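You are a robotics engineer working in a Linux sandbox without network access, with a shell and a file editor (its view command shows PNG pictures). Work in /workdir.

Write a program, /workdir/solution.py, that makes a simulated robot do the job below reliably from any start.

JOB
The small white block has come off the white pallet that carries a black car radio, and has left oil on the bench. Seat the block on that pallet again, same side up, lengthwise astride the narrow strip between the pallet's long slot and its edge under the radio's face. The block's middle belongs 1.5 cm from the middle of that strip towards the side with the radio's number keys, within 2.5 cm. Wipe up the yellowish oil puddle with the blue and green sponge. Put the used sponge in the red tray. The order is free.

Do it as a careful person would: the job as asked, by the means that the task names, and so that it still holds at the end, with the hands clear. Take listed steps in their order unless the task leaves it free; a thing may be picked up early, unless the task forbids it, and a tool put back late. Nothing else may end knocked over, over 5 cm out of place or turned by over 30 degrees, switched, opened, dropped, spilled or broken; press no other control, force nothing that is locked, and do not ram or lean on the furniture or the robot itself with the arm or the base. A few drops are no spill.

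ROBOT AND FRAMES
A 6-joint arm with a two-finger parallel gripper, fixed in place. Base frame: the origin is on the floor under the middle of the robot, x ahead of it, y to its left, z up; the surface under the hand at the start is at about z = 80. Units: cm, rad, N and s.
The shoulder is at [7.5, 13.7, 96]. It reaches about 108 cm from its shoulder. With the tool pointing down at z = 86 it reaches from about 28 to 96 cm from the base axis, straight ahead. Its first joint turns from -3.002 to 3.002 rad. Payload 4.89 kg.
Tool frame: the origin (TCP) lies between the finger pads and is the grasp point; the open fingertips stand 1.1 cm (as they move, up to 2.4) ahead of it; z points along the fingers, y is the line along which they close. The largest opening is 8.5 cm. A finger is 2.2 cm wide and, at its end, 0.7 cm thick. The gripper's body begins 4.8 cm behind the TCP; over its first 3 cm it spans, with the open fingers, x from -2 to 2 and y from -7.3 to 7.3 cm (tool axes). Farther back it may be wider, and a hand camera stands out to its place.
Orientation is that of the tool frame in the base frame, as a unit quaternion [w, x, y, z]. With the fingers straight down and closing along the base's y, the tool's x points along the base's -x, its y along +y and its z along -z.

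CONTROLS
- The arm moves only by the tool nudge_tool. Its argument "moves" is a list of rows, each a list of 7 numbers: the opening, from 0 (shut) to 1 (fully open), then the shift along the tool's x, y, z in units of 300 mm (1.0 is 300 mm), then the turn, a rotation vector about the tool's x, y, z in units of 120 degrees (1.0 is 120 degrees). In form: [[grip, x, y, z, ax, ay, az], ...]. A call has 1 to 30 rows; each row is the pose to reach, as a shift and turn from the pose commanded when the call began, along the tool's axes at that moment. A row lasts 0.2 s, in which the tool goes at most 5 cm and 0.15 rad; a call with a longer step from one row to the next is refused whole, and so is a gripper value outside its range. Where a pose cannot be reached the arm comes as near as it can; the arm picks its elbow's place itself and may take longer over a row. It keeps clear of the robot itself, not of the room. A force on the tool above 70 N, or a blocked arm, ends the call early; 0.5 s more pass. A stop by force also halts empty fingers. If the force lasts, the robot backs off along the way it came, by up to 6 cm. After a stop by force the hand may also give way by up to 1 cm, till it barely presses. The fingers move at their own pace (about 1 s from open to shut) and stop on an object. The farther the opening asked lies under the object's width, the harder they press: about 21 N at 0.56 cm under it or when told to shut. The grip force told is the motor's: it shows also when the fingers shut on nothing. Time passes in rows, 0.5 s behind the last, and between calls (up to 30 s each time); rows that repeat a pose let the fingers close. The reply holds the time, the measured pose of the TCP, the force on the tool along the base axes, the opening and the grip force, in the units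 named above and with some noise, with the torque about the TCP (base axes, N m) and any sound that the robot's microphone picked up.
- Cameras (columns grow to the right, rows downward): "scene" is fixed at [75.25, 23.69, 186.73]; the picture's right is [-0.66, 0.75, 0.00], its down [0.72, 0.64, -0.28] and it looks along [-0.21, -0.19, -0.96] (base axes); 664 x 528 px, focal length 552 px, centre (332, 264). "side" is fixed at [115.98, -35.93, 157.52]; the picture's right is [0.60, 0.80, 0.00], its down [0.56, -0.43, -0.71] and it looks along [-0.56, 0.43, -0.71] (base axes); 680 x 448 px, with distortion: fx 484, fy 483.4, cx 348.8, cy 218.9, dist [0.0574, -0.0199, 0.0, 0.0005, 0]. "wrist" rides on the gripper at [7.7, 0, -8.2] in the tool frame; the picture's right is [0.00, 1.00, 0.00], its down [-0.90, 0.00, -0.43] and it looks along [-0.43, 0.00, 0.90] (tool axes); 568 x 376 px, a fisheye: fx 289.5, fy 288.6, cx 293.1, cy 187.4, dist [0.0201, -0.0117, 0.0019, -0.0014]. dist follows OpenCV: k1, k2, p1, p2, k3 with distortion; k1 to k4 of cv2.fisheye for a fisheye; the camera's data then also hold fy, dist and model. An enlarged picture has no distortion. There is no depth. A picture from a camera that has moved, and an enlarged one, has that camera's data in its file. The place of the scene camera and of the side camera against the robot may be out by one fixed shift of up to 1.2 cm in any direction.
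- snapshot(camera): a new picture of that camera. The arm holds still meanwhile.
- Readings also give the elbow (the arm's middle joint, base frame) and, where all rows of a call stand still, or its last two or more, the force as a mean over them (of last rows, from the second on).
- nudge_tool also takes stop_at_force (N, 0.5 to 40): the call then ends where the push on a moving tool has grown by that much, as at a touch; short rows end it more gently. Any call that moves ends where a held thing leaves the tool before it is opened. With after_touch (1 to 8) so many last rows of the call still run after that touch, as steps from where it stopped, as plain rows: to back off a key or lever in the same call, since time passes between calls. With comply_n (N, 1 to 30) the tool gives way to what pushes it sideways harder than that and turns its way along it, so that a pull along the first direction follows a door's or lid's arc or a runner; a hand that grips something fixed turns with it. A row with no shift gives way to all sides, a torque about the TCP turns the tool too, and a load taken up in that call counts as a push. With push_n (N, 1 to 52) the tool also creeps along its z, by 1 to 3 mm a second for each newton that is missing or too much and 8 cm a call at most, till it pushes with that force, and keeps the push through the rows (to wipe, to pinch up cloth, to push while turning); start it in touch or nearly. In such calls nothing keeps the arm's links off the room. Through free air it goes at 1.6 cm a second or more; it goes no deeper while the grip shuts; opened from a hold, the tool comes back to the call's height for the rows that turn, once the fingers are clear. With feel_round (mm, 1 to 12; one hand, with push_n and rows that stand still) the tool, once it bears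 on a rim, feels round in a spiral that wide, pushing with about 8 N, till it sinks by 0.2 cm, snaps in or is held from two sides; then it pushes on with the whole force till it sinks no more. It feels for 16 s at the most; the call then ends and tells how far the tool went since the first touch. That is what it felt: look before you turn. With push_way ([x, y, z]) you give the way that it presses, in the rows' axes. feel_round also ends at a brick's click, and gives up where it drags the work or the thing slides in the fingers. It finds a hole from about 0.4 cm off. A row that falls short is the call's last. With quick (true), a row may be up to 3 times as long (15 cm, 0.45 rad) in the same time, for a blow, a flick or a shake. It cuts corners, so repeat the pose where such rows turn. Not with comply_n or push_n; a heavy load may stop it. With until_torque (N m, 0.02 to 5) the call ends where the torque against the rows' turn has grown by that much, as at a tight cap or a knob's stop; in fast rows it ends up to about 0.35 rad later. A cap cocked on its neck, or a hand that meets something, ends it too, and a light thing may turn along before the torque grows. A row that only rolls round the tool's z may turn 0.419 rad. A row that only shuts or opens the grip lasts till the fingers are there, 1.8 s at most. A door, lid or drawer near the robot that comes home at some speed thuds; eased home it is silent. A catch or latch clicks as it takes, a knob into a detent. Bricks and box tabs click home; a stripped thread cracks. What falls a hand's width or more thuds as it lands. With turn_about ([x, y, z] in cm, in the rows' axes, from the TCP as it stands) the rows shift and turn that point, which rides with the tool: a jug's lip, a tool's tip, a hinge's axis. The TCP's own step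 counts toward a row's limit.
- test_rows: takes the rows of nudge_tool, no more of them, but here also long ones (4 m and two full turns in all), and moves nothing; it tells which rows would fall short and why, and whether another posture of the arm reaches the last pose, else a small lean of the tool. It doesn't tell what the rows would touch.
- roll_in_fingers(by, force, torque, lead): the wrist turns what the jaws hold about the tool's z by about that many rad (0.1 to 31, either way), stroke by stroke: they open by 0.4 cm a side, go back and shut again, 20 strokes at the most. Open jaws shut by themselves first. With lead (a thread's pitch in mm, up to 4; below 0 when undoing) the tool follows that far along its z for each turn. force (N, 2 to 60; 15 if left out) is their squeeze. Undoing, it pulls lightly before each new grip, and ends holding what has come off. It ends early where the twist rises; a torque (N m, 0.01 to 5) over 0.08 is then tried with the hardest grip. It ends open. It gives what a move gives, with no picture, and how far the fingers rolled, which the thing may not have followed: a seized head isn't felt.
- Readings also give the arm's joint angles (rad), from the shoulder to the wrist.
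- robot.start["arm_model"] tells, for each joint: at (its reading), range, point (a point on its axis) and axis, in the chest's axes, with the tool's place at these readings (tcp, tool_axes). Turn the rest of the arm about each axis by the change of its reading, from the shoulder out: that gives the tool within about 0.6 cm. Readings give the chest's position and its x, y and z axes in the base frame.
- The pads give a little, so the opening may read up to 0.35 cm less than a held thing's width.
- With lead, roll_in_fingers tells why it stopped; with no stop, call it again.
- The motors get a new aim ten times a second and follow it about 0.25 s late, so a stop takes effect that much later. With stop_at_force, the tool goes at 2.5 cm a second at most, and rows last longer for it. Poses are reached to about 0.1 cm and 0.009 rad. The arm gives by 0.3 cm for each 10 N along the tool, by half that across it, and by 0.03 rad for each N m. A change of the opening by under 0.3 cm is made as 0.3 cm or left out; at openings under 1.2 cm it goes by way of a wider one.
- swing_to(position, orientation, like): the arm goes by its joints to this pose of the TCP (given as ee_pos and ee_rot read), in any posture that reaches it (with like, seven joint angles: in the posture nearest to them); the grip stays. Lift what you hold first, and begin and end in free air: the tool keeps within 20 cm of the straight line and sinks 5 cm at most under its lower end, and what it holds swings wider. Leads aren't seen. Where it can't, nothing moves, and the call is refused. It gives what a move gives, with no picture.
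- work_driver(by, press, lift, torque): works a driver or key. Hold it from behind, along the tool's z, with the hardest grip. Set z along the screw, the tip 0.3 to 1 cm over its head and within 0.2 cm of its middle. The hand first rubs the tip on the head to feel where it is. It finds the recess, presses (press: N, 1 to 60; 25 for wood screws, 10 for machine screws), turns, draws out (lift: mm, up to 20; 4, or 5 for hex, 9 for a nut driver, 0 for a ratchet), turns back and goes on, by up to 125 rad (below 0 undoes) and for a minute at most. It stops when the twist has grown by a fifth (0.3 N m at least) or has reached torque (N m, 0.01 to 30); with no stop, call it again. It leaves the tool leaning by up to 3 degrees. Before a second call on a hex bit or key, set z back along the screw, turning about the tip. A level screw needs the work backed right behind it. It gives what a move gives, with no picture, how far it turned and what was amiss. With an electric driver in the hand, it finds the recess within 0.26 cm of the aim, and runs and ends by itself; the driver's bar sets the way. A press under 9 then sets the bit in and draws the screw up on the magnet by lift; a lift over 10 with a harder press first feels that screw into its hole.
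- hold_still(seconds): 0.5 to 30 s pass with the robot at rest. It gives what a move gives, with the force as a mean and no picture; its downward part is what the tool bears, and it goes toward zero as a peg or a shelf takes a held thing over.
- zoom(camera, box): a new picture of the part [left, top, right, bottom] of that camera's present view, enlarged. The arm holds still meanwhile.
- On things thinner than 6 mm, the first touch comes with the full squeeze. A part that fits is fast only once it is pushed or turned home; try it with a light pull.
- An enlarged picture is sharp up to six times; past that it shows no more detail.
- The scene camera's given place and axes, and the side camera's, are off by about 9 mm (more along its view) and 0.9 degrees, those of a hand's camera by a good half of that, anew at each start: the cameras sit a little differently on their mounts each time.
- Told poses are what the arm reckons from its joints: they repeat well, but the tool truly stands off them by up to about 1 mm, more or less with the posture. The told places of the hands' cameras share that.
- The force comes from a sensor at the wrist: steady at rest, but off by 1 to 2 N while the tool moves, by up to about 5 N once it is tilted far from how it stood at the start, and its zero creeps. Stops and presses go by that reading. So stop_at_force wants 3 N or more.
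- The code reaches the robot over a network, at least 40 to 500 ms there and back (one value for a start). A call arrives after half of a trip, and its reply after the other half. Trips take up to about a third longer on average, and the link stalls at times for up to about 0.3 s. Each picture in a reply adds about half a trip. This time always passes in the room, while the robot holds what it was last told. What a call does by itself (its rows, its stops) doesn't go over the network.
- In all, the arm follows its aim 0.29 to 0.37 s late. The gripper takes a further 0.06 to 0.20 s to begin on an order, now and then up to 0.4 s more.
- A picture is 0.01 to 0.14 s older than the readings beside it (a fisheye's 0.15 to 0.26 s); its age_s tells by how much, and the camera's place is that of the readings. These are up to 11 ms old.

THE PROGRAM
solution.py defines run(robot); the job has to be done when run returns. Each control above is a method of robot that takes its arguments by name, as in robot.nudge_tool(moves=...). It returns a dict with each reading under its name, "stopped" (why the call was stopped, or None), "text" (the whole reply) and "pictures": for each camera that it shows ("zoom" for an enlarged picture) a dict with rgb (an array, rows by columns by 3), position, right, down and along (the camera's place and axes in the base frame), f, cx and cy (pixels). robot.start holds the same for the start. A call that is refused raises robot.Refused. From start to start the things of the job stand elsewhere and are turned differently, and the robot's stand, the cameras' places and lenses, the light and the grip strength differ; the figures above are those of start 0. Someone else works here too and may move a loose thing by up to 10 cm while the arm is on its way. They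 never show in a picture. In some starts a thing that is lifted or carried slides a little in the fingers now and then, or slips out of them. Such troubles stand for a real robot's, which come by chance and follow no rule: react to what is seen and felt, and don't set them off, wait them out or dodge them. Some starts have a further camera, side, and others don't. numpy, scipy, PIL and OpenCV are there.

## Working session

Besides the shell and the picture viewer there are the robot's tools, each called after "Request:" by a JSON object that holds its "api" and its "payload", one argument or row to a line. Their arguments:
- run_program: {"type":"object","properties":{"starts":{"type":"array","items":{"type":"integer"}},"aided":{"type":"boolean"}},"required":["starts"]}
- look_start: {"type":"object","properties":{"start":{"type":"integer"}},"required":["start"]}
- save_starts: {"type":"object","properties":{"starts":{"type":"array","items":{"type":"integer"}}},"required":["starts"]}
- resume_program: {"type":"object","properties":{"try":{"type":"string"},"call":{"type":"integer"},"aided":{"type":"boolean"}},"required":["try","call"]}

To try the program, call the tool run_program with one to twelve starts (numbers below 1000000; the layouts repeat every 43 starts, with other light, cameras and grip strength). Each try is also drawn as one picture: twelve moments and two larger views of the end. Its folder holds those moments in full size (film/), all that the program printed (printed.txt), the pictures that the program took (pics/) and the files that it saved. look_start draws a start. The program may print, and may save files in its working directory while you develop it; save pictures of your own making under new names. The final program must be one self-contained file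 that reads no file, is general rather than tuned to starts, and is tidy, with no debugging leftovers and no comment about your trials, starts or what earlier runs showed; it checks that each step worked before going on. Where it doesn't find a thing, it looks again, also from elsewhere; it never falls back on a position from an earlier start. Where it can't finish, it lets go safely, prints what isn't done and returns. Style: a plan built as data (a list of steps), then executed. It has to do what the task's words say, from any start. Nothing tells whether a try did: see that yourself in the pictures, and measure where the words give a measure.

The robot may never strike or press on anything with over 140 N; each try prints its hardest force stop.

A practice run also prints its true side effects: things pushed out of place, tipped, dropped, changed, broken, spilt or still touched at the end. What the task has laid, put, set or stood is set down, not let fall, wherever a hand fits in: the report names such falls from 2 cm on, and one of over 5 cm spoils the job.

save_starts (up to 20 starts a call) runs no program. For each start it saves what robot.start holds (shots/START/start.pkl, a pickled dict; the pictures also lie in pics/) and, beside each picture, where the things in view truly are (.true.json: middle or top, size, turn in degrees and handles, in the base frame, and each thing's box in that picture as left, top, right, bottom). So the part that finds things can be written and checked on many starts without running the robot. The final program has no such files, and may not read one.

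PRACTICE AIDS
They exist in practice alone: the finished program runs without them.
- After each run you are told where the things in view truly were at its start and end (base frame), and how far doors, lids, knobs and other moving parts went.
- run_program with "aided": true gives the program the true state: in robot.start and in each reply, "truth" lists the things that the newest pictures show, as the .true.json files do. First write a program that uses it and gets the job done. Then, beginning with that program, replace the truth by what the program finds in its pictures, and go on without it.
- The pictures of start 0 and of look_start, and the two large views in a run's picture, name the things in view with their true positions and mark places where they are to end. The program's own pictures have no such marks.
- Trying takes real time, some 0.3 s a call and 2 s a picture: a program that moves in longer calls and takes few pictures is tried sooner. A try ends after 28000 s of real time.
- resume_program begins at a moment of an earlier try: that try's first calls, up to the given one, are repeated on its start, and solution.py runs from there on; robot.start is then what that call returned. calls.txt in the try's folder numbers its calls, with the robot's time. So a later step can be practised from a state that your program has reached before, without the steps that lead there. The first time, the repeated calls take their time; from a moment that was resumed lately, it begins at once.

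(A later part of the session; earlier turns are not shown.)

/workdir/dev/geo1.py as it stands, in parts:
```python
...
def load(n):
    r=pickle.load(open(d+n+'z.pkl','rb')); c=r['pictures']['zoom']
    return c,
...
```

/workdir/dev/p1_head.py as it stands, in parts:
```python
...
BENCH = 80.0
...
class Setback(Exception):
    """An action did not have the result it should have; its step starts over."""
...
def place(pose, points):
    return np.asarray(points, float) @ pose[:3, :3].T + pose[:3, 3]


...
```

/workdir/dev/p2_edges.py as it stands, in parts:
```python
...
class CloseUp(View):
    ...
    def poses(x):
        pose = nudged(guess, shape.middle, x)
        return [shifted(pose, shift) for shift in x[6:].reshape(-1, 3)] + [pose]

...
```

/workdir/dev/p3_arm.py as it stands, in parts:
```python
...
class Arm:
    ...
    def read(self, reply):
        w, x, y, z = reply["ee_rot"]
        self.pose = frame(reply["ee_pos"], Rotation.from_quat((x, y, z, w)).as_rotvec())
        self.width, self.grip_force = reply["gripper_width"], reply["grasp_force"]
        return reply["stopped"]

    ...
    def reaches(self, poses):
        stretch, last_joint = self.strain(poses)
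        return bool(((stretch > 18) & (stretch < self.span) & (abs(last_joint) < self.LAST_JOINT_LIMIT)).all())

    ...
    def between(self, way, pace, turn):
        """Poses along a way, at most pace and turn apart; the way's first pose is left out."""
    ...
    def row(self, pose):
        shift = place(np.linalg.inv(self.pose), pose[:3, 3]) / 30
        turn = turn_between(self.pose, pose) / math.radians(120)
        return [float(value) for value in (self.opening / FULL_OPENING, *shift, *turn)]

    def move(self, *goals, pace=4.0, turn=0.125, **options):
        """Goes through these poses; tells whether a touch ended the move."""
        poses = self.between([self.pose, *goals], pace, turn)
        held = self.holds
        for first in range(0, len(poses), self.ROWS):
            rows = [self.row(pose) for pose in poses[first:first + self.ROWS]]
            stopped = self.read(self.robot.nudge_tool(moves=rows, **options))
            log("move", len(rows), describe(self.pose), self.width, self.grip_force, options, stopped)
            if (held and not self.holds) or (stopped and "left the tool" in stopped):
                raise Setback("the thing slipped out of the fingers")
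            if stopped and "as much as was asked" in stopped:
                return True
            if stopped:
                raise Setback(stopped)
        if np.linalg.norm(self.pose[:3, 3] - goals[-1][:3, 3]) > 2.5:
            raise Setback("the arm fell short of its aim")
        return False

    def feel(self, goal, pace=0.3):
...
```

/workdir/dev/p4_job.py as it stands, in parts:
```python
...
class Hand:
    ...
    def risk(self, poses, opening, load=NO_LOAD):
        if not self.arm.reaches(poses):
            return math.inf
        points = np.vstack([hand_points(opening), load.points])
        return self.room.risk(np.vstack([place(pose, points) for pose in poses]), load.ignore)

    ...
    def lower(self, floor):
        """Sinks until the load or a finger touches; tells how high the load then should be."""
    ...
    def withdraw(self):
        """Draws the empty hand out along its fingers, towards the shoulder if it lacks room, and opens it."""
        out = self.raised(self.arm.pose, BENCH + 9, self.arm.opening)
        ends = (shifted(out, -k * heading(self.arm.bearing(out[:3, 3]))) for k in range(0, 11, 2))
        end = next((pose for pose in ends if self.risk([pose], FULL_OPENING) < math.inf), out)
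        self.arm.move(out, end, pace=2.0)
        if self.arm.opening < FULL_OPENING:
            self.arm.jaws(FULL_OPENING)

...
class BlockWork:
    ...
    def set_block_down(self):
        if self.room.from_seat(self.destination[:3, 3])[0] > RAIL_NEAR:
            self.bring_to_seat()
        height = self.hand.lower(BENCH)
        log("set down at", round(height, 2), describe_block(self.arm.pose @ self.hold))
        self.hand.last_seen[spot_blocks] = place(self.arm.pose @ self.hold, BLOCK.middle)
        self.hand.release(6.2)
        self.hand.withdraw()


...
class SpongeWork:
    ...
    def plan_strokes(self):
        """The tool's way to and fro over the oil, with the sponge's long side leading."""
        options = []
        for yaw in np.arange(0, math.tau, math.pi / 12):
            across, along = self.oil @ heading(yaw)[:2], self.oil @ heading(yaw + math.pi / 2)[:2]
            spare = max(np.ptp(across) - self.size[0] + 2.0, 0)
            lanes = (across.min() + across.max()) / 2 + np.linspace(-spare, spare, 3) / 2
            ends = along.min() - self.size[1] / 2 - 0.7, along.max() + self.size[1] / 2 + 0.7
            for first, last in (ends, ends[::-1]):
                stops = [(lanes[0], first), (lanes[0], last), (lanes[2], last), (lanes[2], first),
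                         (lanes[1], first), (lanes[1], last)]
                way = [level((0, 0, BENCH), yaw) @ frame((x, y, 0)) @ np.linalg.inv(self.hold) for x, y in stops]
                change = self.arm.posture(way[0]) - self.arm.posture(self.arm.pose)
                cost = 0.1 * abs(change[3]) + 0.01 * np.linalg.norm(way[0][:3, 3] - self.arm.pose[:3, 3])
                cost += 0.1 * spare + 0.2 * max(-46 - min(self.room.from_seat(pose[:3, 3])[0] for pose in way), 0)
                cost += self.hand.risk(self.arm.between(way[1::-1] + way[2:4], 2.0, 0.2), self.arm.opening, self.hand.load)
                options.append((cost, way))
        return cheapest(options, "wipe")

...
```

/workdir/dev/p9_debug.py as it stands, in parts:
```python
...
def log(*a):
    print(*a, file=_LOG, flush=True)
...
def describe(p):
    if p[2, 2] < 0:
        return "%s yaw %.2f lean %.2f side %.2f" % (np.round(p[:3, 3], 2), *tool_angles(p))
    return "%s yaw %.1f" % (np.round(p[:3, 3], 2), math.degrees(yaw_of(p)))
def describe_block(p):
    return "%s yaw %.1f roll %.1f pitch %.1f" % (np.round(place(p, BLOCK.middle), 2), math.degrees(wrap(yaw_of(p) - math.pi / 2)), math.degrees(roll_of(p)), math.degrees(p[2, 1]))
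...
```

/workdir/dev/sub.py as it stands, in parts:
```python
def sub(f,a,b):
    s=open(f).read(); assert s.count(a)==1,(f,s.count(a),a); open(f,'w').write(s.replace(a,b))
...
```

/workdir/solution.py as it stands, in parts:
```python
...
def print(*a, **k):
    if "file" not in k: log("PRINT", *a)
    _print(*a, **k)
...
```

```bash
cd /workdir && cp -r dev dev_bak3 && cat dev/sub.py && python3 - <<'E'
exec(open('dev/sub.py').read())
sub(p3,'''            rows = [self.row(pose) for pose in poses[first:first + self.ROWS]]
            stopped = self.read(self.robot.nudge_tool(moves=rows, **options))
            log("move", len(rows), describe(self.pose), self.width, self.grip_force, options, stopped)
''','''            stretch = poses[first:first + self.ROWS]
            stopped = self.read(self.robot.nudge_tool(moves=[self.row(pose) for pose in stretch], **options))
            log("move", len(stretch), describe(self.pose), self.width, self.grip_force, options, stopped)
''')
sub(p3,'''                raise Setback(stopped)
        if np.linalg.norm(self.pose[:3, 3] - goals[-1][:3, 3]) > 2.5:
            raise Setback("the arm fell short of its aim")
        return False
''','''                raise Setback(stopped)
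            if np.linalg.norm(self.pose[:3, 3] - stretch[-1][:3, 3]) > 2.5:
                raise Setback("the arm fell short of its aim")
        return False
''')
sub(p4,'''        self.arm.move(out, end, pace=2.0)
''','''        self.arm.move(out if self.arm.reaches([out]) else end, end, pace=2.0)
''')
E
cat dev/p2_edges.py; cat build.py
```

```text
def sub(f,a,b):
    s=open(f).read(); assert s.count(a)==1,(f,s.count(a),a); open(f,'w').write(s.replace(a,b))
p1,p2,p3,p4=[f'dev/{p}.py' for p in ('p1_head','p2_edges','p3_arm','p4_job')]

# ---------------------------------------------------------------- measuring things by their edges

class Shape:
    """Points along a thing's edges. Where lit is set, the brighter side is left of each edge."""

    def __init__(self, lines, solids=(), lit=False, lowest=-1.0, spacing=0.3):
        points, tangents, lengths = [], [], []
        for line in lines:
            for start, end in zip(np.array(line[:-1], float), np.array(line[1:], float)):
                length = np.linalg.norm(end - start)
                count = math.ceil(length / spacing - 1e-6)
                points += [start + (end - start) * (k + 0.5) / count for k in range(count)]
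                tangents += [(end - start) / max(length, 1e-9)] * count
                lengths += [length / max(count, 1)] * count
        kept = np.array(points)[:, 2] > lowest
        self.points, self.tangents, self.lengths = (np.array(part)[kept] for part in (points, tangents, lengths))
        self.solids, self.lit = np.array(solids), lit
        self.middle = (np.min(points, axis=0) + np.max(points, axis=0)) / 2

    def drawn(self, pose, view):
        """The edge points that a view can see: indices, pixels and normals in the picture."""
        eye = place(np.linalg.inv(pose), view.eye)
        clear = np.ones(len(self.points), bool)
        for low, high in self.solids:
            limits = (np.array([low + 0.03, high - 0.03])[:, None] - self.points) / (eye - self.points + 1e-9)
            clear &= np.maximum(limits.min(axis=0).max(axis=1), 0) > limits.max(axis=0).min(axis=1)
        index = np.nonzero(clear)[0]
        pixels = view.project(place(pose, self.points[index]))
        along = view.project(place(pose, self.points[index] + 0.01 * self.tangents[index])) - pixels
        along /= np.linalg.norm(along, axis=1, keepdims=True) + 1e-9
        return index, pixels, np.column_stack([along[:, 1], -along[:, 0]])


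def block_shape(lowest):
    half = BLOCK_LENGTH / 2
    ends = [[(x, y, z) for x, z in BLOCK_PROFILE + BLOCK_PROFILE[:1]] for y in (-half, half)]
    sides = [[(x, -half, z), (x, half, z)] for x, z in BLOCK_PROFILE]
    (back, foot), (inner, _), _, (tip, under), (_, top), _ = BLOCK_PROFILE
    x, y, radius = BLOCK_SCREW
    screw = [(x, y, top) + radius * heading(a) for a in np.linspace(0, math.tau, 17)]
    solids = [((back, -half, foot), (inner, half, top)), ((back, -half, under), (tip, half, top))]
    return Shape(ends + sides + [screw], solids, lowest=lowest)


def pallet_shape():
    width = SLOT_FAR - SLOT_NEAR
    outline = rounded_rectangle(SLOT_LENGTH, width, (0.4, width / 2), 6)
    slot = [(SLOT_NEAR + width / 2 + b, SLOT_MIDDLE + a, PALLET_TOP) for a, b in outline]
    edge = [(PALLET_EDGE, SLOT_MIDDLE + 7, PALLET_TOP), (PALLET_EDGE, SLOT_MIDDLE - 7, PALLET_TOP)]
    return Shape([slot + slot[:1], edge], lit=True)


BLOCK, BLOCK_BEHIND_RAIL, PALLET = block_shape(-1.0), block_shape(RAIL_TOP + 0.1), pallet_shape()
BLOCK_CORNERS = np.array([(x, y, z) for x, z in BLOCK_PROFILE for y in (-BLOCK_LENGTH / 2, 0, BLOCK_LENGTH / 2)])
RESTING_ROLLS = (0.0, math.pi / 4, -math.pi / 2, math.pi)


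def resting_block(position, yaw, roll):
    """The block with its middle over a point of a surface, lying on it with this roll."""
    pose = frame(turn=(0, 0, yaw)) @ frame(turn=(0, roll, 0))
    middle = place(pose, BLOCK.middle)
    return shifted(pose, np.asarray(position) - (*middle[:2], place(pose, BLOCK_CORNERS)[:, 2].min()))


class CloseUp(View):
    """An enlarged picture of a point, with the steps in its brightness."""

    STEP = 0.012
    DIRECTIONS = 16

    def __init__(self, picture, mount, target):
        super().__init__(picture, mount)
        self.scale = self.focal[0] / ((target - self.eye) @ self.pose[:3, 2])
        light = np.log(self.rgb.mean(axis=2) + 15)
        fine = max(self.scale / 30, 1.3)
        sharp, soft = (np.array(np.gradient(cv2.GaussianBlur(light, (0, 0), blur))[::-1]) * fine
                       for blur in (fine, 3.5 * fine))
        self.slopes = (sharp - soft) * (np.linalg.norm(sharp, axis=0) > np.linalg.norm(soft, axis=0))

    def steps(self, pixels, normals, lit):
        """How clearly (0 to 1) and how steeply the brightness steps along these normals."""
        slope = np.stack([map_coordinates(s, (pixels[..., 1], pixels[..., 0]), order=1) for s in self.slopes], -1)
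        rise = (slope * normals).sum(axis=-1)
        rise = rise if lit else abs(rise)
        return np.clip(rise / self.STEP, 0, 1) * (rise > 0.88 * np.linalg.norm(slope, axis=-1)), rise

    def scan(self, shape, poses, radius):
        """Slides each pose over the picture; gives (score, pose) at its best place, best first."""
        cell = max(round(self.scale / 9), 1)
        reach = round(radius * self.scale / cell)
        strength = np.linalg.norm(self.slopes, axis=0)
        maps = []
        for angle in np.arange(self.DIRECTIONS) * math.tau / self.DIRECTIONS:
            rise = self.slopes[0] * math.cos(angle) + self.slopes[1] * math.sin(angle)
            rise = rise if shape.lit else abs(rise)
            edge = (np.clip(rise / self.STEP / 1.5, 0, 1) * (rise > 0.92 * strength)).astype(np.float32)
            edge = cv2.dilate(cv2.blur(edge, (3, 3)), np.ones((cell + 2, cell + 2)))[::cell, ::cell]
            maps.append(np.pad(edge - 0.5, 2 * reach + 1))
        results = []
        for pose in poses:
            index, pixels, normals = shape.drawn(pose, self)
            corners = np.round(pixels / cell).astype(int) + reach + 1
            bins = np.round(np.arctan2(normals[:, 1], normals[:, 0]) / math.tau * self.DIRECTIONS).astype(int)
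            total = np.zeros((2 * reach + 1,) * 2, np.float32)
            for (u, v), k, length in zip(corners, bins % self.DIRECTIONS, shape.lengths[index]):
                window = maps[k][max(v, 0):v + len(total), max(u, 0):u + len(total)]
                if window.shape == total.shape:
                    total += length * window
            shift = (np.array(np.unravel_index(total.argmax(), total.shape)[::-1]) - reach) * cell
            middle = place(pose, shape.middle)
            moved = self.ground(self.project(middle) + shift, middle[2])
            results.append((total.max(), shifted(pose, moved - middle)))
        return sorted(results, key=lambda result: -result[0])

    def match(self, shape, pose, reach):
        """Pairs edge points of the shape with the picture's edges that lie within reach."""
        index, pixels, normals = shape.drawn(pose, self)
        offsets = np.linspace(-1, 1, 41) * reach * self.scale
        clarity, rise = self.steps(pixels[:, None] + offsets[:, None] * normals[:, None], normals[:, None], shape.lit)
        peak = np.zeros(rise.shape, bool)
        peak[:, 1:-1] = (rise[:, 1:-1] >= rise[:, :-2]) & (rise[:, 1:-1] > rise[:, 2:])
        merit = peak * clarity * np.sqrt(np.clip(rise, 0, 6 * self.STEP)) * np.exp(-np.linspace(-1, 1, 41) ** 2)
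        best = merit.argmax(axis=1)
        weight = (clarity * peak)[np.arange(len(best)), best] * shape.lengths[index]
        return Match(self, shape.points[index], pixels + offsets[best, None] * normals, normals, weight,
                     (shape.lengths[index] * self.shows(pixels)).sum())


Match = namedtuple("Match", "view points pixels normals weights length")
Measure = namedtuple("Measure", "pose score share")

# How far a pose may give while it is fitted: shifts along and turns about x, y and the vertical.
LEVEL = (5.0, 5.0, 0.1, 0.003, 0.003, 1.0)
RESTING = (3.0, 3.0, 0.3, 0.006, 0.006, 0.5)
FREE = (3.0, 3.0, 3.0, 0.2, 0.3, 0.5)
HELD = (1.0, 1.0, 1.0, 0.003, 0.3, 0.003)
FIXED = (0.02, 0.02, 0.02, 0.005, 0.005, 0.005)
MOUNT_GIVE = (0.5, 0.5, 0.5, 0.01, 0.01, 0.01)
VIEW_GIVE = (0.05, 0.05, 0.05)


def nudged(pose, middle, change):
    """A pose shifted and turned about a point of its own, in level axes of its own heading."""
    axes = level(place(pose, middle), yaw_of(pose))
    return axes @ frame(change[:3], change[3:6]) @ np.linalg.inv(axes) @ pose


def misfits(match, pose, camera=None):
    """Distances of matched points from their edges, weighted, in units of the usual error."""
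    pixels = match.view.project(place(pose, match.points), camera)
    miss = ((pixels - match.pixels) * match.normals).sum(axis=1) / match.view.scale / 0.03
    return miss / np.sqrt(1 + abs(miss) / 2) * np.sqrt(match.weights)


def measure(shape, guess, views, give):
    """Draws a pose onto the edges in the views and tells how much of them it explains.

    The pose is that for the last view; the earlier views may be out against it by a little.
    """
    def poses(x):
        pose = nudged(guess, shape.middle, x)
        return [shifted(pose, shift) for shift in x[6:].reshape(-1, 3)] + [pose]

    def paired(x, reach):
        return [view.match(shape, pose, reach) for view, pose in zip(views, poses(x))]

    def residuals(x, matches):
        return np.concatenate([*map(misfits, matches, poses(x)), x / give])

    give = give + VIEW_GIVE * (len(views) - 1)
    change = np.zeros(len(give))
    scale = np.r_[1, 1, 1, 0.3, 0.3, 0.3, np.ones(len(give) - 6)]
    for reach in (0.35, 0.25, 0.15, 0.1):
        change = least_squares(residuals, change, x_scale=scale, max_nfev=8, args=(paired(change, reach),)).x
    matches = paired(change, 0.08)
    found = sum(np.maximum(m.weights - 0.1 * misfits(m, pose) ** 2, 0).sum() for m, pose in zip(matches, poses(change)))
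    length = sum(m.length for m in matches)
    return Measure(poses(change)[-1], (found - 0.5 * length) / len(views), found / max(length, 10 * len(views)))


def recognise(shape, poses, view, radius, give, keep=8):
    """The best fits, in a view, of a shape that stands within radius of one of these poses."""
    scanned = view.scan(shape, poses, radius)
    scanned = view.scan(shape, [pose for _, pose in scanned[:5 * keep]], 0.6)
    fits = [measure(shape, pose, [view], give) for _, pose in scanned[:keep]]
    return sorted(fits, key=lambda fit: -fit.score)


def screw_shows(block, view):
    """Whether the screw shows dark on the top of a block at this pose."""
    x, y, radius = BLOCK_SCREW
    points = place(block, [(x, y + k * radius, BLOCK_PROFILE[-1][1]) for k in (-0.6, 0.6, -2, 2)])
    light = map_coordinates(view.rgb.mean(axis=2), view.project(points).T[::-1], order=1)
    return light[:2].max() < 0.85 * light[2:].min()


def solve_mount(shape, matches, guess):
    """The correction of the wrist camera's mount under which all views show one level pose."""
    def residuals(x):
        pose, mount = nudged(guess, shape.middle, x), frame(x[6:9], x[9:])
        return np.concatenate([misfits(m, pose, m.view.told @ mount) for m in matches] + [x / (LEVEL + MOUNT_GIVE)])

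    result = least_squares(residuals, np.zeros(12), x_scale=(1, 1, 1, 0.1, 0.1, 0.1) * 2)
    error = math.sqrt(2 * result.cost / sum(m.weights.sum() for m in matches))
    return frame(result.x[6:9], result.x[9:]), nudged(guess, shape.middle, result.x), error

import sys,re
parts=''.join(open(f'dev/{p}.py').read().rstrip('\n')+'\n\n' for p in ('p1_head','p2_edges','p3_arm','p4_job')).rstrip('\n')+'\n'
if 'final' in sys.argv: parts=''.join(l for l in parts.splitlines(True) if not re.match(r'\s*log\(',l))
else: parts+=open('dev/p9_debug.py').read()
open('solution.py','w').write(parts); compile(parts,'solution.py','exec'); print(len(parts.splitlines()),'lines')
```

```bash
cd /workdir && python3 build.py final && awk 'length>120{print FILENAME": "FNR": "length}' solution.py; python3 -m pyflakes solution.py 2>&1 | head; python3 -m pycodestyle --max-line-length=120 solution.py 2>&1 | head; grep -n -i -E 'log\(|trace|describe|trial|start [0-9]|debug|open\(' solution.py
python3 - <<'E'
import ast,re,collections
src=open('/workdir/solution.py').read()
t=ast.parse(src)
names=collections.Counter(re.findall(r'[A-Za-z_]\w*',src))
for n in ast.walk(t):
    if isinstance(n,(ast.FunctionDef,ast.ClassDef)) and names[n.name]<2: print('unused def',n.name)
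    if isinstance(n,ast.FunctionDef):
        st={x.id for x in ast.walk(n) if isinstance(x,ast.Name) and isinstance(x.ctx,ast.Store)}
        ld={x.id for x in ast.walk(n) if isinstance(x,ast.Name) and isinstance(x.ctx,ast.Load)}
        args={a.arg for a in n.args.args}
        for v in (st|args)-ld-{'_','self'}: print('unused local',n.name,v)
    if isinstance(n,ast.Attribute) and isinstance(n.ctx,ast.Store) and names[n.attr]<2: print('unused attr',n.attr)
for n in t.body:
    if isinstance(n,ast.Assign):
        for x in ast.walk(n):
            if isinstance(x,ast.Name) and isinstance(x.ctx,ast.Store) and names[x.id]<2: print('unused const',x.id)
E
```

```text
1535 lines
solution.py: 1405: 123
python3.13: No module named pyflakes
python3.13: No module named pycodestyle
370:        trials = []
381:            trials.append((total[row, column], yaw, (column - origin[0], row - origin[1]), shape, row, column))
382:        _, yaw, shift, shape, row, column = max(trials, key=lambda trial: trial[0])
464:        light = np.log(self.rgb.mean(axis=2) + 15)
unused local set_block_down height
```

```bash
cd /workdir && python3 - <<'E'
exec(open('dev/sub.py').read())
sub(p4,'''        height = self.hand.lower(BENCH)
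        log("set down at", round(height, 2), describe_block(self.arm.pose @ self.hold))
''','''        self.hand.lower(BENCH)
        log("set down at", round(place(self.arm.pose, self.hand.load.points)[:, 2].min() - BENCH, 2), describe_block(self.arm.pose @ self.hold))
''')
sub(p4,'''                cost += self.hand.risk(self.arm.between(way[1::-1] + way[2:4], 2.0, 0.2), self.arm.opening, self.hand.load)
                options.append((cost, way))
''','''                swept = self.arm.between(way[1::-1] + way[2:4], 2.0, 0.2)
                options.append((cost + self.hand.risk(swept, self.arm.opening, self.hand.load), way))
''')
sub(p1,"        trials = []\n","        placings = []\n")
sub(p1,"            trials.append(","            placings.append(")
sub(p1,"max(trials, key=lambda trial: trial[0])","max(placings, key=lambda placing: placing[0])")
E
python3 build.py && cat digest.py | head -50
```

```text
1601 lines
import sys,re,glob
for r in sys.argv[1:]:
  for d in sorted(glob.glob(f'runs/{int(r):03d}_start*'),key=lambda d:int(d.split('start')[1])):
    L=[re.sub(r'np.float\d+\(([^)]*)\)',r'\1',l.rstrip()) for l in open(d+'/log.txt')]
    g=lambda p,f:[f(l) for l in L if l.startswith(p)]
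    w=lambda i:(lambda l:l.split()[i])
    out=[d.split('start')[1]+':','pal',min(g('pallet',w(1)),default='-'),'err',*g('mount',w(-1)),
      '2look',*g('two looks',w(2)),'hov',*g('hover',w(1)),'hold',*g('hold',lambda l:'/'.join(l.split()[1:3])),
      'edge',*g('edge at',lambda l:re.findall(r'-?[\d.]+',l)[0]),'down',*g('set down',w(3)),'seat',*[l.split()[1]+'/'+l.split()[4] for l in L if l.startswith('seated?') and abs(float(l.split()[1]))<3],
      '| oil',*g('oil left',lambda l:l.split()[2]+'/'+l.split()[4]),'sp',min(g('sponge (',lambda l:l.split()[-2][:-1]),default='-'),'tray',min(g('tray (',lambda l:l.split()[-2][:-1]),default='-'),*g('choose reach',w(-1)),'dn',*g('sponge down',w(-1)),'look',*g('sponge looks',lambda l:l.split()[-1][:3]),'in',*g('sponge in tray',lambda l:'/'.join(l.split()[3:])),
      '| risky',*[l.split()[1]+':'+l.split()[-1] for l in L if l.startswith('choose') and float(l.split()[-1])>(1.6 if l.split()[1] in('look',) else 0.9) and not (l.startswith('choose take the block') and 1.5<float(l.split()[-1])<2.2)],'cpu',*g('cpu',lambda l:l.split()[1].split('.')[0])]
    print(' '.join(out))
```

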